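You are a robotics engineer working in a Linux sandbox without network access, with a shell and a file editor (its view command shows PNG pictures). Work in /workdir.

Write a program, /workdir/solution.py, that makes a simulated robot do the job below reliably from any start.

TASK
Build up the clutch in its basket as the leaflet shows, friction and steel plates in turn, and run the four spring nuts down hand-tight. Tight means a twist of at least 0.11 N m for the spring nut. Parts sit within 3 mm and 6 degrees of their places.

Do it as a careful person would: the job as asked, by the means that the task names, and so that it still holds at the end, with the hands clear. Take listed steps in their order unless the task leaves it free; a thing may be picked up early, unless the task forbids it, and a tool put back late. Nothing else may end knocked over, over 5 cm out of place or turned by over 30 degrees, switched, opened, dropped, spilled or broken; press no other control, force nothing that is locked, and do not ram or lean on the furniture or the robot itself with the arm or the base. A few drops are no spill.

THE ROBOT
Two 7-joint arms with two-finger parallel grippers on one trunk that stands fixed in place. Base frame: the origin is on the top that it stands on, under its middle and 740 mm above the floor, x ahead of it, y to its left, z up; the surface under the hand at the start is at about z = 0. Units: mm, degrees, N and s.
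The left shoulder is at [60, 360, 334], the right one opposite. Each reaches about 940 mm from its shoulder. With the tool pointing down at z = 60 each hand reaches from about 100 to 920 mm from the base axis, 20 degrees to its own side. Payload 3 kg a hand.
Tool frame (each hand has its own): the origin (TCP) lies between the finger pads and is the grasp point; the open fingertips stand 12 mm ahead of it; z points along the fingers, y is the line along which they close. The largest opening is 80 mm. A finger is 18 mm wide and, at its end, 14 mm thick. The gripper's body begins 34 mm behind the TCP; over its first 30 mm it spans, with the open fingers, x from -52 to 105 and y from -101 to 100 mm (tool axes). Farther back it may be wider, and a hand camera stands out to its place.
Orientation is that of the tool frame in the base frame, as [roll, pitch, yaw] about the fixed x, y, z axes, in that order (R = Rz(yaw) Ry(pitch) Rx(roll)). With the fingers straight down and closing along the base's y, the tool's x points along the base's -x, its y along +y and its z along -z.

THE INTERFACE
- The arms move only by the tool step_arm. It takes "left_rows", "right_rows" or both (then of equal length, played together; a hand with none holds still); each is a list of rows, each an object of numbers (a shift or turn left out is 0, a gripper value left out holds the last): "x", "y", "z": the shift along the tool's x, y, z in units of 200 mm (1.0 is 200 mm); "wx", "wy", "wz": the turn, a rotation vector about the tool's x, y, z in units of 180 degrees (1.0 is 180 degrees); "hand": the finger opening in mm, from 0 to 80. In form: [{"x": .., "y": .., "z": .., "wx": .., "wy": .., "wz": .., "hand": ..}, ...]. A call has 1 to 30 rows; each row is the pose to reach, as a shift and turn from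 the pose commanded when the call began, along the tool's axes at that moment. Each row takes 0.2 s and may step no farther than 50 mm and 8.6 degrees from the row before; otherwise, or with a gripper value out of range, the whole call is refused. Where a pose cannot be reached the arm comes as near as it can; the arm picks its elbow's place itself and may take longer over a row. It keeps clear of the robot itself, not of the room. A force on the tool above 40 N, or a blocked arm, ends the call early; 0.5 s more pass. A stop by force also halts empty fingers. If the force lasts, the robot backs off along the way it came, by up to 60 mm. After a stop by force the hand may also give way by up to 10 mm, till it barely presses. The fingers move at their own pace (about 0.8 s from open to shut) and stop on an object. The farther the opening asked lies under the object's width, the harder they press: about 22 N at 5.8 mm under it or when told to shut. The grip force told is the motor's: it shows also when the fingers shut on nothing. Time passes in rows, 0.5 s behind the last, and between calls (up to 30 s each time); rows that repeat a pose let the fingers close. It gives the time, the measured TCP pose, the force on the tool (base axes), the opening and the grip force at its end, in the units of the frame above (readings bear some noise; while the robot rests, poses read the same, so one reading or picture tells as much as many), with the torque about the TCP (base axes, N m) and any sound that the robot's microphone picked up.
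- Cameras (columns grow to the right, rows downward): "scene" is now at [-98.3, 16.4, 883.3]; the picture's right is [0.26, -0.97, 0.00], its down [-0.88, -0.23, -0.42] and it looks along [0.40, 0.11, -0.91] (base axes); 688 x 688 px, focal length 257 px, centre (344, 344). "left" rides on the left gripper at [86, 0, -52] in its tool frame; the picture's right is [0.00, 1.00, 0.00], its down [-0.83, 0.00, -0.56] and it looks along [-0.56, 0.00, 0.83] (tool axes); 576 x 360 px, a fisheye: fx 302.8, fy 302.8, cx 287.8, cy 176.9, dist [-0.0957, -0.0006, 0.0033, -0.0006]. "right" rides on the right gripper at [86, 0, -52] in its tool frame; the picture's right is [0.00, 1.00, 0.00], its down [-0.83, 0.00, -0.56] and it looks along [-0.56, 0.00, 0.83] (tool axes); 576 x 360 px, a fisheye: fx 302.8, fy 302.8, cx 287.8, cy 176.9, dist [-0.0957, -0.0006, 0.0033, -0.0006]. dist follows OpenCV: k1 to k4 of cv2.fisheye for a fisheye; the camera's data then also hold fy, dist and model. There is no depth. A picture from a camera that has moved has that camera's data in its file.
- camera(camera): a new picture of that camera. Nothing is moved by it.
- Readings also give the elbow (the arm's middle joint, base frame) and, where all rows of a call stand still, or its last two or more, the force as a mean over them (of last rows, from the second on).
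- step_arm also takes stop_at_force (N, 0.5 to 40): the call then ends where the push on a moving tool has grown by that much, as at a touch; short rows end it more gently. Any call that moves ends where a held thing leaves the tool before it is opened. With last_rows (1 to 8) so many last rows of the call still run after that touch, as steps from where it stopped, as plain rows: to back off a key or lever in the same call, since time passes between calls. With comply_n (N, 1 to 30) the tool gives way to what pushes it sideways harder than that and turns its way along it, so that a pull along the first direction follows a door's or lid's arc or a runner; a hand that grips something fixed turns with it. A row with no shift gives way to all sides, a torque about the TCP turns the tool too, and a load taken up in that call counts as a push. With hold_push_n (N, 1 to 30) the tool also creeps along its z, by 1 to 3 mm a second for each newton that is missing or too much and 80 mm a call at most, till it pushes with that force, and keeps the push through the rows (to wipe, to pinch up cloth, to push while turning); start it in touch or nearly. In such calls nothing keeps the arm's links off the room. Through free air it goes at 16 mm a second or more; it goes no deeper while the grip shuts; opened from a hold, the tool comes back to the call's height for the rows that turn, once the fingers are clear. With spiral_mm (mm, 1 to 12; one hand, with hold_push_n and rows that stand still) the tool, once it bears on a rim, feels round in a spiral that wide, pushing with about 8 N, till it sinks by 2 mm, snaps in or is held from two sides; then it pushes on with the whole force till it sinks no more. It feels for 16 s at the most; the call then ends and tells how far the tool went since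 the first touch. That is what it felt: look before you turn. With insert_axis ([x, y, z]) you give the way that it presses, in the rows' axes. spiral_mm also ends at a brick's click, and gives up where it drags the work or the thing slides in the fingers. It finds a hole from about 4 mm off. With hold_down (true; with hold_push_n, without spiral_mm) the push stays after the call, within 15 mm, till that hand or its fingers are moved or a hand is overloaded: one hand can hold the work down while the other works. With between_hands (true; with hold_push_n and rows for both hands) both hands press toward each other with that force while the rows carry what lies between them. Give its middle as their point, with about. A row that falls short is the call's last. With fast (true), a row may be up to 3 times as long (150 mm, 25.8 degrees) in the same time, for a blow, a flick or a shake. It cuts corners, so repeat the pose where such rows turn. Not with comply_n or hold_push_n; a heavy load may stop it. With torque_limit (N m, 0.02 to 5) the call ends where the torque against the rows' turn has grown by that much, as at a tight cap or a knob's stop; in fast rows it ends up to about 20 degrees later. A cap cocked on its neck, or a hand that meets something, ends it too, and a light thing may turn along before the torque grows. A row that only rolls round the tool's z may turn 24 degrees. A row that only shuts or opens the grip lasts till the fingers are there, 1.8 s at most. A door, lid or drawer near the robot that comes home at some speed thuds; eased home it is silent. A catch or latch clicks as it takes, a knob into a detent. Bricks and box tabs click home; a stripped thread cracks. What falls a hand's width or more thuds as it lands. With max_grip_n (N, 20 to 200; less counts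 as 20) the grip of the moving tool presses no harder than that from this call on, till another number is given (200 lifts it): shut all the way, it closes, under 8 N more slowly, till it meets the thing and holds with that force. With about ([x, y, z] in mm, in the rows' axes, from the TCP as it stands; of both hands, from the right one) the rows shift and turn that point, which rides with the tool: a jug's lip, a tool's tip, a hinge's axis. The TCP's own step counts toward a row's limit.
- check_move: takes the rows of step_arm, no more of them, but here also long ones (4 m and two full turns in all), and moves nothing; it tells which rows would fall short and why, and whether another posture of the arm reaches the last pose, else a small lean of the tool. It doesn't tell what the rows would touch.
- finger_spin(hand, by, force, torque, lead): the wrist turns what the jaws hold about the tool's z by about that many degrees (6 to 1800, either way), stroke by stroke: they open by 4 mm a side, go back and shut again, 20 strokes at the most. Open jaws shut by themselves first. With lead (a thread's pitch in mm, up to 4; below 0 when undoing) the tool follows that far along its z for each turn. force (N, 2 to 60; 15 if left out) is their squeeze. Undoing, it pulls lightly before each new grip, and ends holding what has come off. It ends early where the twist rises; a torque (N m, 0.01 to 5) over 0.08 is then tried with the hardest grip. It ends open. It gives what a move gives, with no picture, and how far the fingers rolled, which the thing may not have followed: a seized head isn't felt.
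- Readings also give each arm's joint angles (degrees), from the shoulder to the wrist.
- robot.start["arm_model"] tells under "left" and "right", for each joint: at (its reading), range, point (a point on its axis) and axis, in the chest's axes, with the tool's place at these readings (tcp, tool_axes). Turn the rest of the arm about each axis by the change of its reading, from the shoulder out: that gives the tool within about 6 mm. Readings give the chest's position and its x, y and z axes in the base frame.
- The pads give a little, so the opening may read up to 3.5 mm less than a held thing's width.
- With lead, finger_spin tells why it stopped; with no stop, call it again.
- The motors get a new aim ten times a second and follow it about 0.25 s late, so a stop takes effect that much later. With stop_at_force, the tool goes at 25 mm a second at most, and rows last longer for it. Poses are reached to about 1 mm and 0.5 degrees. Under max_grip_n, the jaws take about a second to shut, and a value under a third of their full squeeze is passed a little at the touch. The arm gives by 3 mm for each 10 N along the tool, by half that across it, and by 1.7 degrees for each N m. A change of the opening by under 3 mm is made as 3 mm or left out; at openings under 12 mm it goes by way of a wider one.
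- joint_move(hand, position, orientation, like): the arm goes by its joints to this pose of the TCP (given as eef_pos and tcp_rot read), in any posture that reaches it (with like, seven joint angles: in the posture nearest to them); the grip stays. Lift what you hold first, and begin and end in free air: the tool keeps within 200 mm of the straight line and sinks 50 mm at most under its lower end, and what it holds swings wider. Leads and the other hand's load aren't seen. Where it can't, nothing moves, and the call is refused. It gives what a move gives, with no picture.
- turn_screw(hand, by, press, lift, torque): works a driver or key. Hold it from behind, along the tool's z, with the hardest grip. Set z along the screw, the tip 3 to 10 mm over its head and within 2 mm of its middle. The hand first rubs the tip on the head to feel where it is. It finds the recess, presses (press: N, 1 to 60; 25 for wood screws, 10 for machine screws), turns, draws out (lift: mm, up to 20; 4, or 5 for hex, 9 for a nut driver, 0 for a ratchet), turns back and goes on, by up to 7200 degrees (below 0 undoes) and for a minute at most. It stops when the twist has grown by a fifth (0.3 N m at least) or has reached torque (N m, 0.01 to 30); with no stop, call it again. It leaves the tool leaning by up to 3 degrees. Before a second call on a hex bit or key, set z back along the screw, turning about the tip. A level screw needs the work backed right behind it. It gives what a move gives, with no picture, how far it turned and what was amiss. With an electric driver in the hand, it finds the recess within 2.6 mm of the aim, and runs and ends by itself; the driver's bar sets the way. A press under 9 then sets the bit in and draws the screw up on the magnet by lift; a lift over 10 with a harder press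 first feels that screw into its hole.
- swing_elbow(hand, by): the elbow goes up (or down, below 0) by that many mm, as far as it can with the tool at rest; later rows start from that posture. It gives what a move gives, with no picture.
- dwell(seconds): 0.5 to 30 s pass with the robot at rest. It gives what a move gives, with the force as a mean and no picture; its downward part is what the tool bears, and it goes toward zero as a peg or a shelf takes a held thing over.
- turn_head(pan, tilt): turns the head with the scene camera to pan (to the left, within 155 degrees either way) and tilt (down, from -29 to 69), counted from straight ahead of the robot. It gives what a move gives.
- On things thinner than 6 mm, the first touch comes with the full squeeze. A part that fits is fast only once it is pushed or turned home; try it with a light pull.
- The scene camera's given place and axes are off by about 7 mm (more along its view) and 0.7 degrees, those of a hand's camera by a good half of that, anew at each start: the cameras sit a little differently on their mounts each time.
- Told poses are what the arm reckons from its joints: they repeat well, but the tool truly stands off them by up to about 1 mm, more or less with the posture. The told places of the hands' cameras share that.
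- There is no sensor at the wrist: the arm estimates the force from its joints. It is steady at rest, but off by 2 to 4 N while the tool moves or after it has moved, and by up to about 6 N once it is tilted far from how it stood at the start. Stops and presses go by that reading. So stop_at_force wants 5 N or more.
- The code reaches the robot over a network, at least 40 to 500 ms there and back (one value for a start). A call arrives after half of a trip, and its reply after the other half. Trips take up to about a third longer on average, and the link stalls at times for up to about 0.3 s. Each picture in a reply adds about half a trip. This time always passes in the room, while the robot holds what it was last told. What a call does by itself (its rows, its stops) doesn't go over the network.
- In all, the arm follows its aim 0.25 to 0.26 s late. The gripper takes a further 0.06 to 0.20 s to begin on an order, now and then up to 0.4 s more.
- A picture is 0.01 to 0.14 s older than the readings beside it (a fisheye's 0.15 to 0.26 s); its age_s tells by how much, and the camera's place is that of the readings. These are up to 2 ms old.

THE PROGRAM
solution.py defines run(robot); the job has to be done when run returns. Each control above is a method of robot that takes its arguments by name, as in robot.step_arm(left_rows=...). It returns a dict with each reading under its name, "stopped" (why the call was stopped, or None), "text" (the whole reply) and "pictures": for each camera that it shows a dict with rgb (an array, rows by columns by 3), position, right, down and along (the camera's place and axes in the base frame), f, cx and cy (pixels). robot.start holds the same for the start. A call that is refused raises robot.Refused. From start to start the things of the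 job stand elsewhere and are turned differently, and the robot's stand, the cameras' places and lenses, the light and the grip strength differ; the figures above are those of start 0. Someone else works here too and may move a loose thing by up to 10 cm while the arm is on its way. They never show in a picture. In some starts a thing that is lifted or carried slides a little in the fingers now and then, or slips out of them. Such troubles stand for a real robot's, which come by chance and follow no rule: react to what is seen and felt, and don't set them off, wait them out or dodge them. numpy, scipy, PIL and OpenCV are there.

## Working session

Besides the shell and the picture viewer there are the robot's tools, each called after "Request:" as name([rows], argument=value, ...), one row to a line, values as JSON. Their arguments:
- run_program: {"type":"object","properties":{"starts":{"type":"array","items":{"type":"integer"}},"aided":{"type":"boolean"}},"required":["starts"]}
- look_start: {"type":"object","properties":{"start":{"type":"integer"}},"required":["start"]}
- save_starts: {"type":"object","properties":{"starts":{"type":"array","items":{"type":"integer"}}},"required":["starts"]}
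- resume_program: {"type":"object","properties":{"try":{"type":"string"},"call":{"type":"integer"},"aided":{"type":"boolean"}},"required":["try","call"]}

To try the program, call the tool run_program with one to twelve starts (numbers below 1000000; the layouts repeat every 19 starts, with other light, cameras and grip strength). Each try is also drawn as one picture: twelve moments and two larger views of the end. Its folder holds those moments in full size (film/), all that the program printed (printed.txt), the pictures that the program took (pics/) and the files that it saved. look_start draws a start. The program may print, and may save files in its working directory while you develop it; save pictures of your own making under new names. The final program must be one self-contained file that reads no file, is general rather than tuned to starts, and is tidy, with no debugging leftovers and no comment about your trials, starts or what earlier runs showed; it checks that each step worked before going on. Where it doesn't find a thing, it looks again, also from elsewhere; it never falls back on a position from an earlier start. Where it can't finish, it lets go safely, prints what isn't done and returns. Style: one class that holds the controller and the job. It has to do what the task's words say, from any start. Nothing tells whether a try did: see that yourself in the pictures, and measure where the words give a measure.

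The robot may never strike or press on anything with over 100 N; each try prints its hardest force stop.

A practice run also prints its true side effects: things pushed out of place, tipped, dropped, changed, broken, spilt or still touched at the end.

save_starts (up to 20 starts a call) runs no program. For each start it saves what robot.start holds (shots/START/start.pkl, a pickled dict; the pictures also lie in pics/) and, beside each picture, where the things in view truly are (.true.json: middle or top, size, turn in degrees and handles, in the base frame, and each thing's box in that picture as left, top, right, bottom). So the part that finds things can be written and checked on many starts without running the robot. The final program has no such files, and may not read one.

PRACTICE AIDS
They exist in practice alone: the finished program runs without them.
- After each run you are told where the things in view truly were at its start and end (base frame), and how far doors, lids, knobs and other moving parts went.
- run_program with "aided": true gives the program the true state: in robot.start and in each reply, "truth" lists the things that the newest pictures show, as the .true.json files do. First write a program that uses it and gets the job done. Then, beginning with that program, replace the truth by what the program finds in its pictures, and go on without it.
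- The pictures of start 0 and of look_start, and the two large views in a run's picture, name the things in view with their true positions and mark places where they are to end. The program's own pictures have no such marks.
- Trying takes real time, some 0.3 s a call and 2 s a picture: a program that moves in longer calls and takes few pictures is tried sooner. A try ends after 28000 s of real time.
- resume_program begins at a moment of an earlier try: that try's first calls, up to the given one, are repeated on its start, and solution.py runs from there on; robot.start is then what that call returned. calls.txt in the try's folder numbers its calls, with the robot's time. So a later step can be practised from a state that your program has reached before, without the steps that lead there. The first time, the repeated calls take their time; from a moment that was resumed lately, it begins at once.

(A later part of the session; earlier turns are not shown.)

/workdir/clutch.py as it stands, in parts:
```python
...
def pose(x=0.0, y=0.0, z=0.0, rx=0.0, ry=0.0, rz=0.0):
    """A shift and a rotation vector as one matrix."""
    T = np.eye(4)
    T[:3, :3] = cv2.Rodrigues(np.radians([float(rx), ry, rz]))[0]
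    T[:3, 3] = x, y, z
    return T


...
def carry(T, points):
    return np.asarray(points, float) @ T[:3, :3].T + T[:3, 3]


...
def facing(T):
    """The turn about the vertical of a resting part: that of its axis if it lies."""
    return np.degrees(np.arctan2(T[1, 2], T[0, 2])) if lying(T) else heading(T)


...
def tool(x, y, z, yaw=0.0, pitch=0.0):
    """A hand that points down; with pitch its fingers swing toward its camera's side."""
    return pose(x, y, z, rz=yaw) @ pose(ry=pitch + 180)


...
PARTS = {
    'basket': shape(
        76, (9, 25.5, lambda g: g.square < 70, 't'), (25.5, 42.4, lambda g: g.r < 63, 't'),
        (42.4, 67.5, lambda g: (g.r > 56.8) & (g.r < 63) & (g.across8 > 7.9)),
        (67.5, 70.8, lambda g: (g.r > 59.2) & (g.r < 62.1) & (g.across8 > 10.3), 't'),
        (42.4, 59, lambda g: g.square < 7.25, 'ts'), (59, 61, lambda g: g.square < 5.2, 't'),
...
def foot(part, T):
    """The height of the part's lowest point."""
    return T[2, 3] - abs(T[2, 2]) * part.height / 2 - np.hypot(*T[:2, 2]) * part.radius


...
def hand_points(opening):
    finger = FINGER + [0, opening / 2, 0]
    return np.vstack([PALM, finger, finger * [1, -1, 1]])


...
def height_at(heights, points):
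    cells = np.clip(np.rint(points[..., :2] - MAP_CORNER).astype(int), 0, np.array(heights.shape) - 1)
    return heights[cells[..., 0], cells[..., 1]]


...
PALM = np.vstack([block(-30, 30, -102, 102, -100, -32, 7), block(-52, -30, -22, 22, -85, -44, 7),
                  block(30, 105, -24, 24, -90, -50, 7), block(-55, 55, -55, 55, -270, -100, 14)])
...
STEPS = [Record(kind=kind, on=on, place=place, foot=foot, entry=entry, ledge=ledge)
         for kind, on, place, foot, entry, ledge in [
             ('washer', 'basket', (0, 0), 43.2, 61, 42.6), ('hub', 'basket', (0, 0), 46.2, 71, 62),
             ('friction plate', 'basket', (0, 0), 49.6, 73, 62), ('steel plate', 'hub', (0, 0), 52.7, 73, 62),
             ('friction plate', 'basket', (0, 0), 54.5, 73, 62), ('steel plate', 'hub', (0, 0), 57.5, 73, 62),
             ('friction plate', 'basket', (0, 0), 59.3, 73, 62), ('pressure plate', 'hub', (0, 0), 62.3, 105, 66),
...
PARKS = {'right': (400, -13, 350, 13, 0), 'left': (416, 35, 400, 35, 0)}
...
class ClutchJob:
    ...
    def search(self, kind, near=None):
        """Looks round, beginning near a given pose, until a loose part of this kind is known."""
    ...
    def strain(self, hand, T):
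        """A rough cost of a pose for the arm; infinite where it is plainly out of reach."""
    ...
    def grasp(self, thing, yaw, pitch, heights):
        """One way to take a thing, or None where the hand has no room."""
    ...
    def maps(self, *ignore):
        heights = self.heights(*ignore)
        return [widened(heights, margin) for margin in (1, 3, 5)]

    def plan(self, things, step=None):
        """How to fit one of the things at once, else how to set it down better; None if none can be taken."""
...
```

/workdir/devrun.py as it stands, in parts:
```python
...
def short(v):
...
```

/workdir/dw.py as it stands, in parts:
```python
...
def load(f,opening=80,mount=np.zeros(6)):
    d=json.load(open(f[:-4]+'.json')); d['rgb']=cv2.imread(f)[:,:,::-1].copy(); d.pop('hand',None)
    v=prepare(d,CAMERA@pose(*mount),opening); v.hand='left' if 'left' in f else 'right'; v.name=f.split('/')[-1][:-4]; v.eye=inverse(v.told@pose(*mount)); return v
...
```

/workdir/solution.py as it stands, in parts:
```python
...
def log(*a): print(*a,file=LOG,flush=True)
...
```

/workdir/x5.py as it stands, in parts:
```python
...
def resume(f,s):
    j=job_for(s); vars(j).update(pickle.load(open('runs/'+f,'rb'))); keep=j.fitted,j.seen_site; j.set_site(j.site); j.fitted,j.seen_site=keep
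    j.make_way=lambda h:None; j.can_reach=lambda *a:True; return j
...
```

```bash
cd /workdir; awk '/== step 13/{n++} n==1' runs/040_start64/log.txt | cut -c1-250; echo ---59; awk '/#386 /{f=1} f' runs/040_start59/log.txt | head -24 | cut -c1-330; echo; grep -a "out of reach" runs/040_*/log.txt | grep -av check | cut -c1-250 | head -30
```

```text
== step 13 lifter call 320 t 729 cpu 34
   park left [ 14. -21.  49. 170.  34.  28. -15.]
   #322 t737 joint_ l [400.3, 598.3, 399.8] F [-1.0, -0.4, -0.9] M [-0.03, -0.06, 0.15] w 31.1 0.2   
   plan  -> {pose=<209.6 -5.2 21.8 yaw 45.1 tilt 0.0> pitch=0 width=70.00 cost=15.84 hand=right thing={kind=lifter pose=<209.59 -5.20 13.59 yaw 0.1 lean 0.0 ax 0.00 -0.00> share=0.60 range=152.36} aim=fit goal=<231.2 130.3 103.0 yaw 135.1 tilt 0.0>}
   seen view325 {kind=lifter pose=<209.29 -5.02 13.73 yaw 0.1 lean 0.3 ax -0.00 -0.00> share=0.50 range=131.86}
   #327 t749 step_a r [209.5, -4.7, 21.7] F [-0.2, 0.4, 2.2] M [0.1, -0.23, 0.13] w 79.4 0.1   
   lower right -> -0.05
   #328 t751 step_a r [209.6, -5.0, 21.7] F [-0.6, -1.4, 1.3] M [0.21, -0.24, 0.13] w 17.5 23.3   
   #329 t752 step_a r [209.7, -5.0, 21.6] F [-0.5, -0.9, 1.1] M [0.22, -0.23, 0.14] w 80.1 0.0   
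   new view331 {kind=lifter pose=<231.10 16.91 13.75 yaw 1.2 lean 0.4 ax -0.00 -0.01> share=0.58 range=153.00}
   pick  -> False
---59
   #386 t1280 spin [264.3, 149.1, 118.4] [179.4, -1.3, -45.1] F [0.5, -1.2, -1.0] M [0.15, -0.03, -0.14] w 25.2 None {'fingers rolled': 720.0, 'strokes': 6}
   #387 t1281 step_a r [263.6, 150.0, 113.9] F [-0.2, -1.3, -0.4] M [0.09, -0.12, -0.04] w 25.2 0.0   
   lower right -> -0.20
   #388 t1324 spin [248.8, 148.8, 109.9] [-179.1, -1.3, 179.6] F [-0.2, -0.8, 0.6] M [0.12, 0.1, 0.0] w 0.0 the grip shut on nothing {'fingers rolled': 560.0, 'strokes': 4}
   #389 t1325 step_a r [249.3, 148.7, 110.4] F [-2.0, -2.1, 0.3] M [0.28, 0.05, -0.05] w 0.0 21.7  stopped in row 3 (right hand): FORCE 
   lower right -> -3.70
   #390 t1327 spin [248.9, 148.6, 110.1] [-179.0, -1.1, 179.8] F [-1.2, -2.2, -0.4] M [0.29, 0.05, -0.06] w 0.0 the jaws are shut, and hold nothing {'fingers rolled': 0.0, 'strokes': 0}
   #391 t1329 step_a r [249.2, 148.8, 110.9] F [-2.3, -2.6, -0.5] M [0.32, -0.01, -0.03] w 0.0 22.3  stopped in row 3 (right hand): FORCE 
   lower right -> -3.20
   #392 t1331 spin [248.8, 148.7, 110.6] [-179.6, -0.7, 179.8] F [-1.8, -2.5, -0.7] M [0.33, -0.02, -0.03] w 0.0 the jaws are shut, and hold nothing {'fingers rolled': 0.0, 'strokes': 0}
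   #394 t1335 step_a r [264.0, 148.8, 112.9] F [1.7, -1.1, 0.0] M [0.05, -0.09, -0.18] w 15.1 39.1   
   #395 t1339 step_a r [263.8, 151.5, 111.7] F [-0.7, -4.1, 17.8] M [-0.12, -0.15, 0.07] w 15.1 38.5   
   tighten right -> True
   #396 t1341 step_a r [263.7, 151.0, 112.1] F [0.3, -0.8, -1.3] M [0.14, 0.0, 0.05] w 29.1 0.0   
   sight view399 moved [ 1.   0.9  1.3 -0.2 -1.1  0. ] <264.08 150.38 103.36 yaw -0.8 lean 1.1 ax -0.02 0.00> [0.43 0.54 0.31 0.39] site 282.6 131.3 -0.0 -0.0 hub -0.1 0.1 -1.2 lifter -1.3 -0.1 -0.9
   sits  -> True
== step 17 nut call 399 t 1348 cpu 43
   park right [ 58.  17.  10. 128.  -5.  35. -63.]
   #401 t1357 joint_ r [449.2, -450.2, 349.8] F [0.1, -1.4, -1.3] M [0.15, 0.08, -0.03] w 29.1 0.2   
   plan  -> {pose=<226.1 -306.9 21.5 yaw -134.9 tilt 0.0> pitch=0 width=16.00 cost=21.08 hand=left thing={kind=nut pose=<226.06 -306.92 7.31 yaw 0.1 lean 0.1 ax -0.00 0.00> share=0.75 range=215.01} aim=stand goal=<431.8 -189.3 30.7 yaw -90.0 tilt 0.0>}
   seen view405 {kind=nut pose=<226.99 -307.11 7.19 yaw -0.3 lean 0.1 ax -0.00 -0.00> share=0.46 range=148.49}
   #407 t1372 step_a l [227.2, -307.3, 21.3] F [0.0, 0.6, 1.0] M [-0.04, -0.07, -0.02] w 28.6 0.0   
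   lower left -> -0.20
   #408 t1374 step_a l [227.1, -307.4, 21.3] F [-0.2, 0.5, 1.2] M [-0.03, -0.08, -0.01] w 14.6 39.2   

runs/040_start62/log.txt:   #391 t1178 step_a r [264.1, 112.9, 113.9] F [1.2, -0.7, -0.2] M [0.06, -0.06, 0.13] w 25.1 0.0   {'right hand out of reach, approached as far as the arm can': "row 4 (row 4: the arm would meet the robot's body; short by 0.
runs/040_start62/log.txt:   #396 t1183 step_a r [263.4, 113.2, 123.2] F [1.8, 0.3, -1.3] M [-0.12, 0.0, -0.01] w 28.8 0.1   {'right hand out of reach, approached as far as the arm can': "row 3 (row 3: the arm would meet the robot's body; short by 12.
runs/040_start62/log.txt:   #397 t1184 step_a r [263.4, 113.2, 123.2] F [1.7, 0.3, -1.2] M [-0.13, 0.0, -0.02] w 28.8 0.1   {'right hand out of reach, approached as far as the arm can': "row 1 (row 1: the arm would meet the robot's body; short by 20.
runs/040_start62/log.txt:   #398 t1185 step_a r [263.4, 113.2, 123.1] F [1.7, 0.3, -1.2] M [-0.12, -0.01, -0.01] w 28.8 0.0   {'right hand out of reach, approached as far as the arm can': "row 1 (row 1: the arm would meet the robot's body; short by 1
```

```bash
cd /workdir; for s in 57 58 61 66 71 72 73 74 75; do echo "== $s"; grep -a " spin " runs/040_start$s/log.txt | python3 -c "
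import sys,re
o=[]
for l in sys.stdin:
    m=re.search(r'spin \[([^\]]*)\] \[([^\]]*)\].* w ([\d.]+) (.*) \{.fingers rolled.: ([-\d.]+), .strokes.: (\d+)',l)
    p=eval(m[1]); r=eval(m[2])
    o.append('%d%s/%s@%d'%(float(m[5]),'' if m[4]=='None' else '*' if 'twist' in m[4] else '!'+m[4],m[6],r[2])+('\n' if float(m[5])==150 else ''))
print(' '+' '.join(o))
"; done; ls runs/040_start59; tail -3 runs/040_start59/calls.txt; grep -a "^38[5-9]\|^ *38[5-9]" runs/040_start59/calls.txt | cut -c1-300
```

```text
== 57
 720/5@134 720/5@133 677*/7@-151 43*/2@-146 150/3@-176
 720/6@-46 720/6@-46 720/6@-46 53*/2@-51 53*/2@-54 150/2@155
 720/5@135 720/5@134 720/5@134 12*/2@-70 176*/5@-74 150/2@135
 720/6@-45 720/6@-46 720/6@-47 53*/2@-52 106*/3@169 150/2@139

== 58
 720/5@134 720/5@134 720/5@133 17*/2@-76 53*/2@-77 150/2@133
 690/8@-75 680/8@-96 670/8@-107 134*/4@-81 34*/3@50 150/2@-98
 720/5@135 720/5@135 720/5@135 53*/2@-46 53*/2@-45 150/2@163
 720/6@-45 720/6@-45 720/6@-45 2*/2@-62 53*/2@-60 150/2@149

== 61
 720/5@134 720/5@133 720/5@133 18*/2@-67 20*/2@-93 150/2@116
 720/6@-45 720/6@-46 720/6@-46 39*/2@-38 44*/2@-85 150/3@-116
 720/5@135 720/5@134 720/5@134 12*/2@-66 20*/2@-92 150/2@117
 720/5@133 720/5@133 720/5@133 12*/2@-72 35*/2@-112 150/3@-142

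== 66
 720/5@134 720/5@134 720/5@134 199*/4@-135 143*/5@-132 150/3@-162
 720/5@134 720/5@134 687*/6@164 48*/2@166 150/2@137
 720/5@134 720/5@134 720/5@134 60*/2@-48 52*/2@-47 150/2@162
 720/6@-45 720/6@-45 673*/8@-73 144*/5@-53 150/2@156

== 71
 720/5@134 720/5@134 720/5@133 53*/2@-114 53*/2@-118 150/3@-147
 720/6@-45 720/6@-46 720/6@-47 414*/7@-65 418*/10@70 150/2@-79
 720/6@-45 720/5@134 720/5@134 292*/5@-99 366/8@-162 39*/2@-153 150/4@162
 720/6@-45 720/6@-46 720/6@-46 38*/2@-29 213*/7@-97 150/2@112

== 72
 720/5@134 720/5@134 720/5@134 222*/5@-108 407*/10@50 150/2@-99
 720/6@-45 720/6@-46 720/6@-46 576*/6@-83 429/8@0 447*/8@-40 150/2@169
 720/5@135 720/5@135 720/5@134 341*/4@153 687/8@-111 269*/6@22 150/2@-127
 720/6@-45 720/6@-45 720/6@-46 140*/3@-125 61*/3@-158 150/2@171

== 73
 720/5@135 720/5@134 720/5@134 2*/2@-64 49*/2@-62 150/2@148
 550/7@-55 690/8@-85 670/8@-96 265*/6@-43 2*/2@-57 150/2@-86
 720/5@135 720/5@135 720/5@134 12*/2@-75 60*/2@-75 150/2@134
 720/6@-44 720/7@-179 720/5@-179 2*/2@166 340*/8@-64 150/2@145

== 74
 720/5@134 720/5@133 608/7@88 49*/2@-93 44*/2@-144 104*/4@-161 720/5@134 720/5@135 720/5@134 39*/2@-35 53*/2@-36 44*/2@-96 720/5@135 720/5@135 720/5@134 62*/2@-56 53*/2@-55 44*/2@-113 720/6@-46 720/6@-46 720/6@-46 43*/2@-37 44*/2@-85 44*/2@-139
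== 75
 720/5@134 720/5@134 720/5@134 205*/5@-107 158*/5@-63 150/2@146
 720/6@-45 720/6@-46 720/6@-46 38*/2@-39 355*/7@-41 150/2@168
 720/6@-45 720/6@-46 720/6@-46 43*/2@-41 281*/5@93 150/2@-57
 720/6@-45 720/6@-46 720/6@-46 363*/7@-1 117*/4@-4 150/2@-154

calls.txt
film
film.png
job_103.pkl
job_119.pkl
job_135.pkl
job_153.pkl
job_166.pkl
job_185.pkl
job_204.pkl
job_220.pkl
job_238.pkl
job_257.pkl
job_275.pkl
job_304.pkl
job_322.pkl
job_35.pkl
job_356.pkl
job_373.pkl
job_399.pkl
job_415.pkl
job_449.pkl
job_465.pkl
job_54.pkl
job_71.pkl
job_87.pkl
log.txt
looks.pkl
pics
printed.txt
solution.py
481 1707.9 s camera
482 1714.5 s step_arm
483 1716.6 s joint_move
385 1231.9 s step_arm
386 1279.8 s finger_spin
387 1281.1 s step_arm
388 1323.8 s finger_spin
389 1325.1 s step_arm
```

```bash
cd /workdir; python3 - <<'E'
import pickle,glob
f=sorted(glob.glob('shots/*/start.pkl'))[0]
s=pickle.load(open(f,'rb'))
print(s['arm_model']['right'])
print(s['arm_model']['left']['range'])
E
grep -a "park right" runs/040_start*/log.txt | awk -F: '{print $1,$2}' | cut -c10-90 | awk '{ $1=$1; print}' | python3 -c "
import sys,re
for l in sys.stdin:
    a=[float(x) for x in re.findall(r'-?\d+\.',l.split('[')[1])]
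    if abs(a[2])>30 or abs(a[4])>30: print(l.strip())
"; cat x5.py; grep -a "plan  -> .*nut.*aim=fit" runs/040_start{59,62}/log.txt | sed 's/thing=.*aim/aim/' | cut -c1-200
```

```text
{'at': [12.16, -7.14, 5.69, 124.26, 0.8, 62.85, 17.41], 'range': [[-164.0, 164.0], [-99.0, 99.0], [-164.0, 164.0], [6.0, 174.0], [-164.0, 164.0], [-33.0, 179.0], [-209.0, 119.0]], 'point': [[60.0, -360.0, 0.0], [60.0, -360.0, 0.0], [21.6, -368.3, 313.6], [99.5, -343.1, 323.8], [461.1, -228.3, 222.0], [461.1, -228.3, 222.0], [545.0, -201.9, 115.0]], 'axis': [[0.0, 0.0, 1.0], [-0.2106, 0.9776, 0.0], [-0.1215, -0.0262, 0.9922], [-0.3057, 0.952, -0.0123], [0.8489, 0.2667, -0.4563], [-0.2997, 0.954, 0.0002], [-0.0001, 0.0001, -1.0]], 'slides': [False, False, False, False, False, False, False], 'tcp': [545.0, -201.9, 15.0], 'tool_axes': [[-1.0, -0.0004, 0.0001], [-0.0004, 1.0, 0.0001], [-0.0001, 0.0001, -1.0]]}
[[-164.0, 164.0], [-99.0, 99.0], [-164.0, 164.0], [6.0, 174.0], [-164.0, 164.0], [-33.0, 179.0], [-209.0, 119.0]]
start57/log.txt park right [ -1. 36. 67. 128. -47. 48. -128.]
start57/log.txt park right [ 25. 21. 40. 129. -23. 36. -8.]
start57/log.txt park right [ 21. 26. 47. 126. -30. 40. -46.]
start57/log.txt park right [ 26. 16. 40. 134. -18. 35. -55.]
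start57/log.txt park right [ 36. 20. 32. 127. -17. 37. -55.]
start57/log.txt park right [ 32. 18. 33. 129. -16. 37. -13.]
start58/log.txt park right [ 10. 26. 55. 128. -34. 41. -137.]
start58/log.txt park right [ 24. 21. 40. 129. -24. 37. -8.]
start58/log.txt park right [ 31. 19. 34. 130. -18. 36. -11.]
start58/log.txt park right [ 32. 22. 36. 127. -22. 38. -51.]
start58/log.txt park right [-47. -29. 115. 132. 41. 43. -97.]
start58/log.txt park right [ 34. 20. 34. 128. -17. 38. -55.]
start59/log.txt park right [ 7. 28. 58. 128. -37. 42. -135.]
start59/log.txt park right [ 30. 20. 35. 129. -18. 37. -12.]
start59/log.txt park right [ 33. 22. 35. 127. -21. 36. -52.]
start59/log.txt park right [ 32. 22. 33. 124. -20. 39. -57.]
start61/log.txt park right [ 7. 28. 58. 128. -37. 42. -135.]
start61/log.txt park right [ -0. 40. 67. 126. -51. 50. -35.]
start61/log.txt park right [ 30. 22. 37. 127. -23. 37. -51.]
start61/log.txt park right [ 30. 20. 35. 130. -20. 36. -55.]
start61/log.txt park right [ 26. 16. 40. 134. -17. 35. -56.]
start62/log.txt park right [ 9. 27. 57. 128. -35. 42. -136.]
start62/log.txt park right [ 34. 21. 34. 127. -20. 36. -53.]
start62/log.txt park right [138. 44. -71. 130. 59. 50. 119.]
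start64/log.txt park right [ 9. 25. 60. 132. -35. 40. -136.]
start64/log.txt park right [ 10. 28. 59. 132. -37. 40. -38.]
start64/log.txt park right [ 38. 16. 32. 133. -15. 34. -9.]
start64/log.txt park right [ 19. 18. 51. 137. -25. 34. -45.]
start64/log.txt park right [ 25. 23. 48. 130. -29. 38. -41.]
start64/log.txt park right [ 16. 18. 34. 144. -27. 22. -16.]
start66/log.txt park right [ 8. 28. 57. 128. -36. 42. -135.]
start66/log.txt park right [ 33. 19. 32. 129. -18. 35. -12.]
start66/log.txt park right [ -10. 56. 59. 111. -26. 64. -118.]
start66/log.txt park right [ 36. 19. 32. 128. -17. 37. -55.]
start71/log.txt park right [ 8. 28. 56. 128. -35. 42. -136.]
start71/log.txt park right [-10. 72. 84. 124. -78. 75. -24.]
start71/log.txt park right [ 23. 22. 41. 129. -23. 37. -8.]
start71/log.txt park right [ 24. 25. 44. 126. -27. 40. -48.]
start71/log.txt park right [ 34. 14. 32. 135. -12. 34. -60.]
start72/log.txt park right [ 8. 27. 58. 129. -36. 42. -135.]
start72/log.txt park right [ 31. 20. 34. 129. -20. 37. -11.]
start72/log.txt park right [ 29. 22. 38. 127. -23. 37. -51.]
start72/log.txt park right [ -28. 23. 64. 154. 4. 32. -129.]
start72/log.txt park right [ 41. 27. 13. 129. -58. 69. -22.]
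start73/log.txt park right [ 6. 30. 60. 127. -39. 44. -133.]
start73/log.txt park right [ 30. 20. 34. 129. -18. 37. -12.]
start73/log.txt park right [-48. -29. 116. 132. 40. 43. -96.]
start73/log.txt park right [ 35. 20. 33. 127. -17. 37. -55.]
start74/log.txt park right [ 8. 28. 57. 127. -36. 43. -135.]
start74/log.txt park right [ 30. 20. 34. 129. -18. 36. -12.]
start74/log.txt park right [ -58. 34. 63. 147. 0. 31. -115.]
start74/log.txt park right [ 32. 22. 35. 127. -21. 37. -52.]
start74/log.txt park right [ 5. 28. 56. 130. -37. 40. -47.]
start75/log.txt park right [ 8. 26. 61. 132. -36. 40. -135.]
start75/log.txt park right [ 18. 66. 62. 96. -52. 46. -42.]
start75/log.txt park right [ 32. 18. 38. 133. -19. 35. -6.]
start75/log.txt park right [ 37. 16. 32. 133. -16. 33. -8.]
start75/log.txt park right [ 24. 24. 45. 128. -28. 38. -46.]
start75/log.txt park right [ 77. 1. -14. 167. 47. 35. -160.]
start75/log.txt park right [ 23. 16. 47. 137. -22. 33. -48.]
start75/log.txt park right [ -14. 56. 63. 119. -28. 60. -113.]
start75/log.txt park right [ -8. 23. 57. 131. -23. 41. -109.]
start75/log.txt park right [ 20. 22. 50. 132. -29. 36. -44.]
start75/log.txt park right [ 29. 13. 42. 137. -16. 34. -51.]
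start75/log.txt park right [ 34. 18. 38. 131. -18. 36. -49.]
start75/log.txt park right [ 36. 15. 34. 133. -15. 35. -9.]
from u4 import *
from devrun import short
def resume(f,s):
    j=job_for(s); vars(j).update(pickle.load(open('runs/'+f,'rb'))); keep=j.fitted,j.seen_site; j.set_site(j.site); j.fitted,j.seen_site=keep
    j.make_way=lambda h:None; j.can_reach=lambda *a:True; return j
if __name__=='__main__':
  for f,s in (('025_start31/job_53.pkl',31),('025_start29/job_356.pkl',29),('025_start27/job_267.pkl',27),('025_start32/job_250.pkl',32),('025_start25/job_434.pkl',25)):
    j=resume(f,s); st=STEPS[len(j.fitted)-1]; th=[t for t in j.loose if t.kind==st.kind]; t0=time.process_time()
    print(f,st.kind,[t.pose[:2,3] for t in th])
    for t in th: print('   ',' '.join('%s%d/%d:%.0f'%(g.hand[0],wrap(g.yaw),g.pitch,g.cost) for g in j.grasps(t,j.maps(t))[:14]))
    print('  ',short(j.plan(th,st)).split('thing')[0],short(j.plan(th))[-260:]); print('  clearing',short(j.plan_clearing(th))[-260:],'%.1f'%(time.process_time()-t0))
runs/040_start59/log.txt:   plan  -> {pose=<257.4 -113.4 28.1 yaw 89.0 tilt 0.0> pitch=0 width=16.00 cost=24.01 hand=right aim=fit goal=<299.9 149.1 114.1 yaw 135.1 tilt 0.3>}
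runs/040_start59/log.txt:   plan  -> {pose=<376.0 -29.1 27.9 yaw 89.1 tilt 0.0> pitch=0 width=16.00 cost=4.88 hand=right aim=fit goal=<263.3 112.0 114.1 yaw 135.1 tilt 0.2>}
runs/040_start59/log.txt:   plan  -> {pose=<431.0 -188.4 28.4 yaw 61.6 tilt 0.0> pitch=0 width=16.00 cost=9.67 hand=right aim=fit goal=<262.8 149.1 114.1 yaw 135.1 tilt 0.2>}
runs/040_start59/log.txt:   plan  -> {pose=<431.5 -189.2 27.9 yaw 73.8 tilt 0.0> pitch=0 width=16.00 cost=9.90 hand=right aim=fit goal=<300.5 112.7 114.1 yaw 135.1 tilt 0.2>}
runs/040_start62/log.txt:   plan  -> {pose=<378.4 -111.5 28.1 yaw 73.9 tilt 0.0> pitch=0 width=16.00 cost=10.16 hand=right aim=fit goal=<301.5 148.0 114.0 yaw 135.0 tilt 0.4>}
runs/040_start62/log.txt:   plan  -> {pose=<379.2 -109.6 28.5 yaw 74.6 tilt 0.0> pitch=0 width=16.00 cost=9.92 hand=right aim=fit goal=<264.5 111.5 114.1 yaw 135.0 tilt 0.1>}
```

View /workdir/runs/040_start62/film.png

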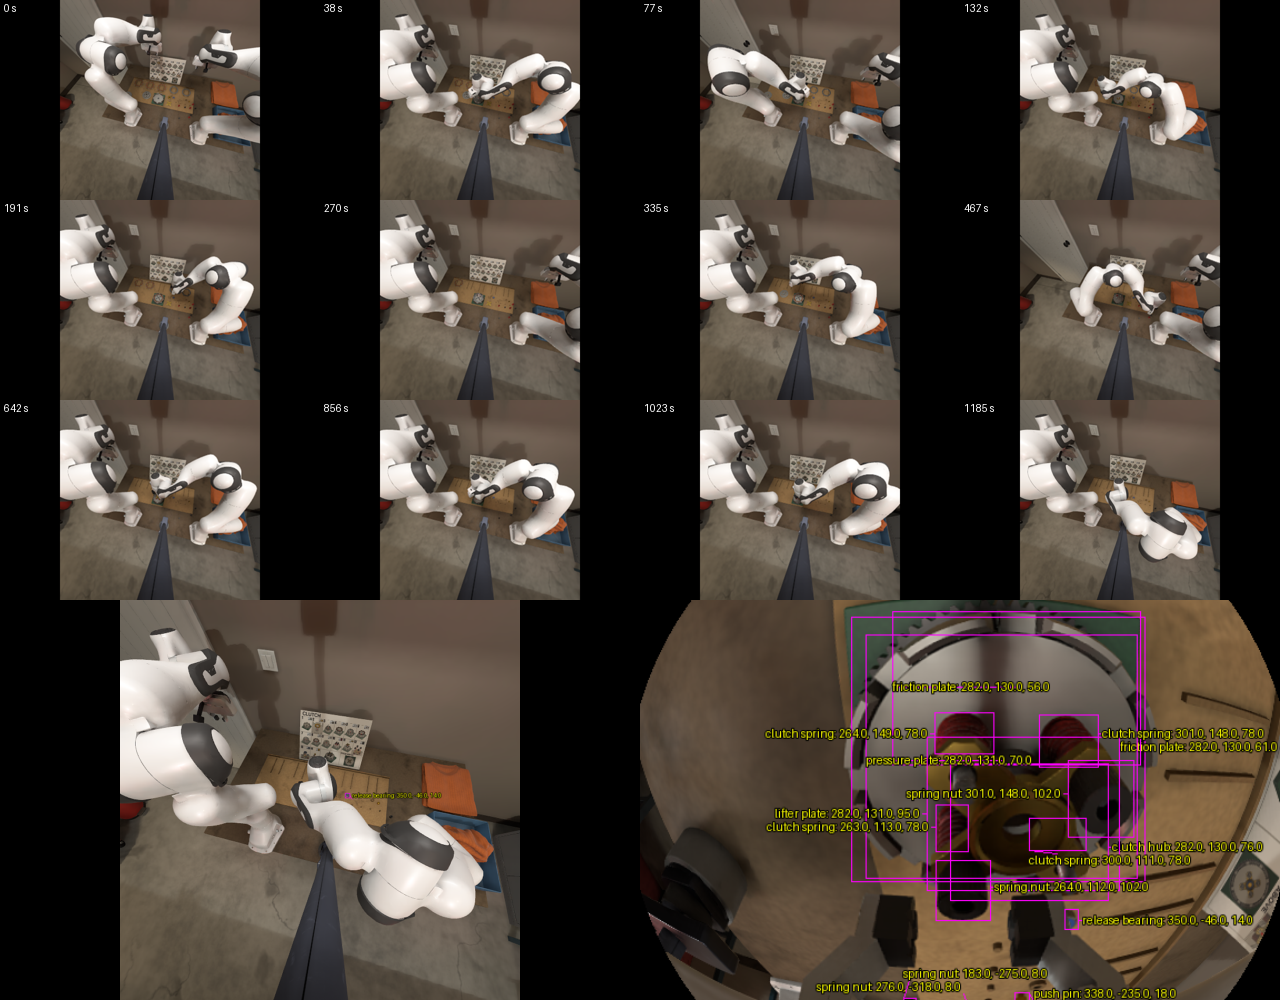

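```bash
cd /workdir; cat > z1.py <<'E'
from x5 import *
j=resume('040_start64/job_331.pkl',0); st=STEPS[12]; th=[t for t in j.loose if t.kind=='lifter'][0]
print([(t.kind,t.pose[:2,3].round()) for t in j.loose])
H=j.maps(th)
for yaw in np.arange(0,360,45)+facing(th.pose):
  for pitch in (0,-10,18):
    g=j.grasp(th,yaw,pitch,H)
    print(round(yaw),pitch,g and (round(g.cost),[round(j.strain(h,g.pose)) if j.strain(h,g.pose)<1e9 else 'inf' for h in PARKS]))
print(short(j.plan([th],st))); print(short(j.plan([th])))
E
python3 z1.py; grep -a "check" runs/040_start64/log.txt | tail -5 | cut -c1-300
```

```text
[('nut', array([ 187., -102.])), ('bearing', array([ 292., -122.])), ('pin', array([221., -67.])), ('nut', array([ 129., -240.])), ('nut', array([  99., -172.])), ('nut', array([ 172., -280.])), ('lifter', array([231.,  17.]))]
1 0 None
1 -10 None
1 18 None
46 0 None
46 -10 None
46 18 None
91 0 None
91 -10 None
91 18 None
136 0 None
136 -10 None
136 18 None
181 0 None
181 -10 None
181 18 None
226 0 None
226 -10 None
226 18 None
271 0 None
271 -10 None
271 18 None
316 0 None
316 -10 None
316 18 None
None
None
   #268 check {'left hand would fall short': 'row 8 (row 8: the arm would meet the other arm; short by 8.0 mm and 0.0 degrees; another posture of the arm reaches the last pose)'}
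   #269 check {'left hand would fall short': 'row 8 (row 8: the arm would meet the other arm; short by 8.0 mm and 0.0 degrees; another posture of the arm reaches the last pose)'}
   #270 check {'left hand would fall short': 'row 8 (row 8: the arm would meet the other arm; short by 8.0 mm and 0.0 degrees; another posture of the arm reaches the last pose)'}
   #271 check {'left hand would fall short': 'row 8 (row 8: the arm would meet the other arm; short by 8.0 mm and 0.0 degrees; another posture of the arm reaches the last pose)'}
   #272 check {'left hand would fall short': 'row 6, 8 (row 6: the arm would meet the other arm; short by 3.0 mm and 0.0 degrees; another posture of the arm reaches the last pose)'}
```

```bash
cd /workdir; cat >> z1.py <<'E'
print(th.pose[:3,3],foot(PARTS['lifter'],th.pose))
for yaw in (1,46,91,136,271):
  w=40 if yaw%90==1 else 70; op=w+(15 if w==40 else 10)
  T=tool(*th.pose[:2,3],foot(PARTS['lifter'],th.pose)+0.8+12,yaw); body=np.vstack([hand_points(w),hand_points(op)[len(PALM):]])
  P=carry(T,body); r=P[:,2]-height_at(H[0],P); i=r.argmin(); print(yaw,r[i].round(1),body[i].round(),P[i].round(),height_at(H[0],P[i]))
E
python3 z1.py | tail -6; awk '/#26[0-9] /{f=1} f' runs/040_start64/log.txt | head -30 | cut -c1-260
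```

```text
[231.1   16.91  13.75] 8.916045635333008
1 -51.3 [ 17. 102. -32.] [213. 119.  54.] 105.0
46 -17.1 [-23.  54. -32.] [208.  71.  54.] 70.8
91 -5.1 [-52. -16. -44.] [246.  69.  66.] 70.8
136 -17.1 [ -30. -102.  -32.] [280. 111.  54.] 70.8
271 -33.3 [ 98. -17. -50.] [212. 115.  72.] 105.0
   #261 t606 step_a r [213.7, 112.6, 91.5] F [0.2, -2.2, 0.5] M [0.37, -0.07, 0.08] w 17.1 23.0  stopped in row 23 (right hand): FORCE 
   lower right -> 1.79
   insert right -> True
   #262 t608 step_a r [213.8, 112.5, 91.4] F [0.3, -2.3, 0.0] M [0.38, -0.06, 0.08] w 31.1 0.1   
   sight view265 moved [ 0.9 -0.  -0.2  0.7  0.7 -0.1] <213.73 112.05 77.91 yaw 0.0 lean 1.0 ax 0.01 -0.01> [0.68 0.6  0.47] site 231.4 129.8 -0.2 0.1 hub 0.1 0.4 -0.1
   sits  -> True
== step 11 spring call 265 t 612 cpu 29
   park right [ 19.  18.  51. 137. -25.  34. -45.]
   #267 t622 joint_ r [449.8, -449.7, 349.7] F [0.4, 0.9, 1.7] M [-0.02, -0.1, 0.12] w 31.1 0.0   
   #268 check {'left hand would fall short': 'row 8 (row 8: the arm would meet the other arm; short by 8.0 mm and 0.0 degrees; another posture of the arm reaches the last pose)'}
   #269 check {'left hand would fall short': 'row 8 (row 8: the arm would meet the other arm; short by 8.0 mm and 0.0 degrees; another posture of the arm reaches the last pose)'}
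   #270 check {'left hand would fall short': 'row 8 (row 8: the arm would meet the other arm; short by 8.0 mm and 0.0 degrees; another posture of the arm reaches the last pose)'}
   #271 check {'left hand would fall short': 'row 8 (row 8: the arm would meet the other arm; short by 8.0 mm and 0.0 degrees; another posture of the arm reaches the last pose)'}
   #272 check {'left hand would fall short': 'row 6, 8 (row 6: the arm would meet the other arm; short by 3.0 mm and 0.0 degrees; another posture of the arm reaches the last pose)'}
   plan  -> {pose=<140.4 -194.3 29.4 yaw 74.7 tilt 40.0> pitch=40 width=17.30 cost=16.50 hand=right thing={kind=spring pose=<139.85 -196.43 11.94 yaw -0.3 lean 0.2 ax 0.00 -0.00> share=0.65 range=163.15} aim=stand goal=<326.4 -27.6 38.5 yaw 90.0 tilt 40.0>}
   seen view275 {kind=spring pose=<139.60 -196.30 12.15 yaw 0.8 lean 0.1 ax 0.00 0.00> share=0.60 range=155.40}
   #277 t637 step_a r [140.7, -194.5, 29.5] F [-1.5, 1.7, 1.7] M [-0.07, -0.03, 0.2] w 31.1 0.1   
   lower right -> -0.12
   #278 t638 step_a r [140.6, -194.5, 29.5] F [-2.0, 1.7, 1.6] M [-0.12, -0.03, 0.23] w 17.1 22.9   
   measure_hold  -> <-9.80 0.11 14.88 yaw 69.5 lean 139.9 ax 0.64 -0.01>
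   pick  -> True
   #282 t647 step_a r [325.4, -27.3, 38.5] F [0.6, 1.2, 0.1] M [-0.13, 0.21, 0.03] w 17.1 23.2  stopped in row 11 (right hand): FORCE 
   lower right -> 0.52
   #283 t649 step_a r [325.4, -27.2, 38.4] F [0.7, 1.2, -0.2] M [-0.14, 0.21, 0.04] w 39.2 0.1   
   seen view285 {kind=spring pose=<325.57 -29.19 20.80 yaw -1.5 lean 0.6 ax -0.00 -0.01> share=0.73 range=155.28}
== step 11 spring call 285 t 651 cpu 31
   plan  -> {pose=<325.6 -29.2 35.2 yaw 88.5 tilt 0.0> pitch=0 width=17.30 cost=7.16 hand=right thing={kind=spring pose=<325.57 -29.19 20.80 yaw -1.5 lean 0.6 ax -0.00 -0.01> share=0.73 range=155.28} aim=fit goal=<213.1 148.8 92.5 yaw 135.1 tilt 0.6>}
   seen view288 {kind=spring pose=<325.20 -29.43 20.77 yaw -0.0 lean 0.3 ax -0.00 -0.00> share=0.73 range=136.61}
   #290 t662 step_a r [325.4, -29.6, 34.5] F [1.0, -1.6, 2.1] M [0.27, 0.02, 0.14] w 31.1 0.1   
   lower right -> -0.72
```

```bash
cd /workdir; cat > z2.py <<'E'
import glob,re
for d in sorted(glob.glob('runs/02[4-7]_*')+glob.glob('runs/040_*')):
    try: L=open(d+'/log.txt',errors='replace').read().split('\n')
    except: continue
    step=''
    for i,l in enumerate(L):
        if l.startswith('== step'): step=l[8:24]; i0=i
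        if 'pick  -> False' in l:
            blk=L[i0:i]
            plan=[x for x in blk if x.startswith('   plan') and '{' in x][-1]
            th=re.search(r'thing=\{kind=([a-z ]*) pose=<([-\d. ]*)yaw ([-\d.]*)',plan)
            ev=[re.sub(r' view\d+ \{kind=| pose=| ax.*','',x.strip()) for x in blk if x.startswith(('   new','   gone','   seen'))]
            print(d[5:],step,th[1],th[2],th[3],'|','G' if any('lower' in x for x in blk) else '', 'slip' if any('left the tool' in x for x in blk) else '',' ; '.join(ev)[:170])
E
python3 z2.py | cut -c1-260; cat x6.py | head -40
```

```text
024_start0 12 spring call 2 spring 177.44 -237.62 8.97  88.9 |   seenspring<178.59 -233.58 8.59 yaw -0.7 lean 89.9
024_start11 11 spring call 2 spring 179.70 -174.85 8.69  0.0 |   seenspring<178.54 -174.62 8.40 yaw 0.1 lean 89.9
024_start11 17 nut call 476  nut 301.27 -307.07 8.00  1.9 |   gonenut<301.27 -307.07 8.00 yaw 1.9 lean 89.9
024_start11 17 nut call 482  nut 303.91 -307.79 7.96  3.5 |   newnut<303.91 -307.79 7.96 yaw 3.5 lean 90.3 ; newnut<298.7 -177.4 16.4 yaw 0.8 tilt 0.2> share=0.49 range=262.07} ; gonenut<303.91 -307.79 7.96 yaw 3.5 lean 90.3
024_start11 17 nut call 493  nut 298.7 -177.4 16.4  0.8 | G  seennut<298.1 -176.2 16.4 yaw 0.3 tilt 0.1> share=0.47 range=160.83}
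024_start11 17 nut call 504  nut 298.1 -176.2 16.4  0.3 | G  seennut<298.1 -176.6 16.4 yaw -0.0 tilt 0.0> share=0.49 range=162.40}
024_start11 17 nut call 512  nut 298.1 -176.6 16.4  -0.0 | G  seennut<298.8 -178.0 16.4 yaw 0.1 tilt 0.1> share=0.51 range=162.55}
024_start11 17 nut call 520  nut 298.8 -178.0 16.4  0.1 |   gonenut<298.8 -178.0 16.4 yaw 0.1 tilt 0.1> share=0.51 range=162.55}
024_start11 17 nut call 526  nut 303.66 -308.11 7.98  2.1 |   newnut<303.66 -308.11 7.98 yaw 2.1 lean 90.3 ; newnut<298.1 -178.5 16.4 yaw 1.6 tilt 0.2> share=0.51 range=261.56} ; gonenut<303.66 -308.11 7.98 yaw 2.1 lean 90.3
024_start11 17 nut call 537  nut 298.1 -178.5 16.4  1.6 | G  seennut<298.2 -177.5 16.4 yaw 0.4 tilt 0.0> share=0.51 range=162.00}
024_start11 17 nut call 548  nut 298.2 -177.5 16.4  0.4 | G  seennut<297.4 -177.7 16.4 yaw 0.1 tilt 0.1> share=0.46 range=162.10}
024_start11 17 nut call 556  nut 297.4 -177.7 16.4  0.1 | G  seennut<297.6 -177.3 16.4 yaw 0.2 tilt 0.1> share=0.49 range=162.18}
024_start11 17 nut call 564  nut 297.6 -177.3 16.4  0.2 |   newnut<287.78 -171.74 16.99 yaw -154.9 lean 89.9 ; gonenut<297.6 -177.3 16.4 yaw 0.2 tilt 0.1> share=0.49 range=162.18}
024_start11 17 nut call 567  nut 287.78 -171.74 16.99  -154.9 |   seennut<293.79 -179.17 16.51 yaw 0.6 lean 0.1
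024_start11 17 nut call 573  nut 293.79 -179.17 16.51  0.6 |   seennut<293.70 -178.21 17.09 yaw -125.9 lean 89.9
024_start11 17 nut call 576  nut 293.70 -178.21 17.09  -125.9 |   newnut<303.21 -306.17 7.87 yaw -89.2 lean 90.0 ; gonenut<293.70 -178.21 17.09 yaw -125.9 lean 89.9
024_start11 17 nut call 579  nut 303.21 -306.17 7.87  -89.2 |   gonenut<303.21 -306.17 7.87 yaw -89.2 lean 90.0
024_start11 17 nut call 585  nut 303.85 -308.11 7.98  2.8 |   newnut<303.85 -308.11 7.98 yaw 2.8 lean 90.3 ; newnut<296.6 -178.3 16.4 yaw 0.8 tilt 0.2> share=0.48 range=261.88} ; gonenut<303.85 -308.11 7.98 yaw 2.8 lean 90.3
024_start3 8 pressure plate pressure plate 454.66 200.21 18.81  17.8 | G  seenpressure plate<454.01 201.66 18.28 yaw 18.5 lean 1.7
024_start3 13 lifter call 2 lifter 259.55 -5.45 14.17  89.9 | G  seenlifter<259.58 -5.57 13.89 yaw -0.1 lean 0.6
024_start3 13 lifter call 2 lifter 259.58 -5.57 13.89  -0.1 |   newlifter<242.61 -60.07 13.52 yaw 0.4 lean 0.2 ; gonelifter<259.58 -5.57 13.89 yaw -0.1 lean 0.6
024_start7 17 nut call 424  nut 129.50 -243.62 7.81  177.0 |   seennut<129.58 -244.07 8.00 yaw -88.6 lean 90.3
025_start20 15 nut call 298  nut 276.59 -162.80 16.06  -2.6 | G  seennut<276.53 -162.69 15.99 yaw -1.4 lean 0.3
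025_start23 12 spring call 2 spring 180.26 -244.04 8.65  1.1 |   seenspring<179.50 -242.98 8.39 yaw 0.7 lean 89.7
025_start23 15 nut call 343  nut 248.37 -281.29 15.91  -0.9 |   newnut<227.17 -237.61 16.14 yaw -0.3 lean 0.1 ; gonenut<248.37 -281.29 15.91 yaw -0.9 lean 0.2
025_start24 16 nut call 397  nut 276.29 -315.18 7.50  -0.7 |   seennut<275.7 -316.7 7.5 yaw -0.2 tilt 0.2> share=0.41 range=143.17}
025_start25 16 nut call 594  nut 431.46 53.43 16.69  29.2 |   seennut<431.42 53.62 17.02 yaw -148.9 lean 89.9
025_start25 16 nut call 624  nut 431.42 53.62 17.02  -148.9 |   seennut<431.27 53.70 16.95 yaw 30.3 lean 89.9
025_start25 16 nut call 814  nut 432.49 51.76 16.77  29.9 |   seennut<432.14 51.28 17.00 yaw -148.7 lean 89.9
025_start25 16 nut call 844  nut 432.14 51.28 17.00  -148.7 |   seennut<432.34 51.45 16.86 yaw 30.5 lean 89.9
025_start25 16 nut call 874  nut 432.34 51.45 16.86  30.5 |   seennut<432.35 51.45 17.03 yaw -147.3 lean 89.8
025_start25 16 nut call 904  nut 432.35 51.45 17.03  -147.3 |   seennut<432.09 51.42 16.85 yaw 29.9 lean 89.9
025_start30 9 spring call 21 spring 247.42 -130.71 20.94  -0.0 |   newspring<262.99 -60.32 20.82 yaw -0.2 lean 0.2 ; gonespring<247.42 -130.71 20.94 yaw -0.0 lean 0.3
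025_start30 11 spring call 2 spring 258.87 -133.89 17.93  57.4 |   seenspring<257.43 -137.97 17.41 yaw 148.1 lean 90.0
027_start33 1 washer call 33 washer 340.44 4.60 17.05  0.3 | G slip seenwasher<340.27 3.35 17.44 yaw 0.6 lean 0.5 ; newwasher<342.05 4.55 17.19 yaw 0.6 lean 0.1
027_start33 9 spring call 20 spring 255.66 -280.71 20.93  -0.2 | G  seenspring<255.32 -280.25 20.74 yaw 0.1 lean 0.2 ; newspring<304.22 -263.62 20.92 yaw -0.3 lean 0.2
027_start33 12 spring call 2 spring 109.88 -108.07 11.51  -1.0 | G slip seenspring<109.94 -107.36 12.00 yaw 0.4 lean 0.2 ; newspring<110.69 -107.23 12.00 yaw 0.0 lean 0.2
027_start34 11 spring call 2 spring 268.19 -271.97 21.01  0.1 | G  seenspring<268.15 -271.93 20.91 yaw 0.3 lean 0.6 ; newspring<229.48 -209.94 20.86 yaw -0.3 lean 0.2
027_start44 11 spring call 2 spring 434.46 -190.60 20.61  -0.7 |   newspring<371.81 -168.16 20.52 yaw -0.8 lean 0.3 ; gonespring<434.46 -190.60 20.61 yaw -0.7 lean 0.2
027_start50 10 spring call 2 spring 274.08 -111.81 20.66  -1.1 |   gonespring<274.08 -111.81 20.66 yaw -1.1 lean 0.1
027_start51 3 friction plate friction plate 460.06 290.44 17.41  45.1 | G  seenfriction plate<460.34 290.26 17.58 yaw 0.0 lean 0.2 ; newfriction plate<460.18 290.53 17.54 yaw 0.1 lean 0.1
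040_start57 12 spring call 2 spring 376.66 -110.48 17.33  29.5 |   gonespring<376.66 -110.48 17.33 yaw 29.5 lean 89.7
040_start61 12 spring call 2 spring 182.20 -243.07 8.75  0.4 |   seenspring<181.20 -243.53 8.54 yaw 0.2 lean 89.8
040_start61 12 spring call 2 spring 412.60 -21.07 18.02  175.9 | G  seenspring<413.56 -17.76 18.12 yaw 1.9 lean 89.9 ; newspring<416.92 -13.83 17.90 yaw 4.5 lean 90.1
040_start61 12 spring call 2 spring 416.92 -13.83 17.90  4.5 |   seenspring<416.24 -17.96 17.77 yaw 75.5 lean 90.2
040_start61 12 spring call 2 spring 352.43 46.15 18.13  85.9 |   seenspring<347.47 49.54 17.99 yaw -0.5 lean 90.0
040_start61 12 spring call 2 spring 347.47 49.54 17.99  -0.5 |   seenspring<340.23 47.89 18.00 yaw 90.1 lean 89.9
040_start61 12 spring call 2 spring 340.23 47.89 18.00  90.1 |   newspring<395.08 46.91 20.83 yaw -0.2 lean 0.4 ; gonespring<340.23 47.89 18.00 yaw 90.1 lean 89.9
040_start61 17 nut call 521  nut 433.56 -31.50 16.87  -148.4 |   seennut<433.29 -31.24 16.63 yaw 31.5 lean 89.9
040_start62 8 pressure plate pressure plate 318.52 329.48 16.77  -2.2 |   gonepressure plate<318.52 329.48 16.77 yaw -2.2 lean 0.8
040_start64 13 lifter call 3 lifter 209.59 -5.20 13.59  0.1 | G  seenlifter<209.29 -5.02 13.73 yaw 0.1 lean 0.3 ; newlifter<231.10 16.91 13.75 yaw 1.2 lean 0.4
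040_start71 8 pressure plate pressure plate 358.41 325.07 22.04  26.7 | G  seenpressure plate<358.75 325.14 18.36 yaw 28.0 lean 1.8
040_start72 16 nut call 415  nut 272.30 -78.92 17.01  -17.2 |   seennut<271.78 -79.31 16.78 yaw 160.8 lean 90.3
040_start74 11 spring call 2 spring 432.19 -192.70 20.06  -0.4 |   newspring<500.51 -175.81 20.87 yaw 0.0 lean 0.2 ; gonespring<432.19 -192.70 20.06 yaw -0.4 lean 0.3
040_start75 10 spring call 2 spring 133.32 -108.74 9.11  -1.1 |   seenspring<130.96 -108.79 8.36 yaw -1.0 lean 89.8
040_start75 19 pin call 656  pin 284.29 -223.65 17.22  153.6 |   seenpin<286.79 -224.80 17.87 yaw -0.1 lean 0.1
from u4 import *
import collections
rng=np.random.default_rng(int(sys.argv[1])); cnt=collections.Counter()
for n in range(int(sys.argv[2])):
    s=int(rng.integers(19)); j=job_for(s); j.set_site(pose(232 if s in(7,18) else 282,130,35.2)); j.make_way=lambda h:None; j.can_reach=lambda *a:True
    kind=['spring','nut','pin'][n%3]; i=[k for k,st in enumerate(STEPS) if st.kind==kind][0]
    for st in STEPS[:i]: j.fitted.append(Record(kind=st.kind,pose=j.seat(st,j.support(st).pose)))
    left={st.kind for st in STEPS[i:]}
    for nm,p,y,t in [a for a in TR[s] if a[0] in left and a[0]!=kind]: j.loose.append(Record(kind=nm,pose=pose(*p,rz=y)))
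    while True:
        x,y=rng.uniform(30,500),rng.uniform(-330,480); way=ways(kind)[rng.integers(len(ways(kind)))] if n%4 else np.eye(4); way=pose(rz=rng.uniform(0,20))@way
        h=height_at(j.heights(),np.vstack([circle(x,y,r) for r in (0,7,14)]))
        if h.max()==h.min()<10 and min(np.hypot(x-60,abs(y)-360),np.hypot(x,y)+30)>110: break
    th=Record(kind=kind,pose=pose(x,y,h[0]-foot(PARTS[kind],way))@way); j.loose.append(th); out=[]; P0=th.pose
    for k in range(6):
        p=j.plan([th],STEPS[i]) or j.plan_clearing([th])
        if p is None: out.append('NONE'); break
        out.append('%s%s%s/%d'%('' if p.thing is th else 'clear:',p.hand[0],p.aim[0],p.pitch))
        if p.aim=='fit': break
        P=p.goal@inverse(p.pose)@p.thing.pose
        W=pose(rz=facing(P))@pose(ry=90) if p.aim=='lay' else np.eye(4)
        p.thing.pose=pose(*P[:2,3],9-foot(PARTS[p.thing.kind],W))@W
    cnt[len(out) if out[-1][1]=='f' else 'fail']+=1
    if out[-1][1]!='f' or len(out)>3: print(s,kind,P0[:3,3],'lean %.0f facing %.0f'%(lean(P0),facing(P0)),'r %.0f'%np.hypot(x-60,abs(y)-360),out,flush=True)
print(cnt)
```

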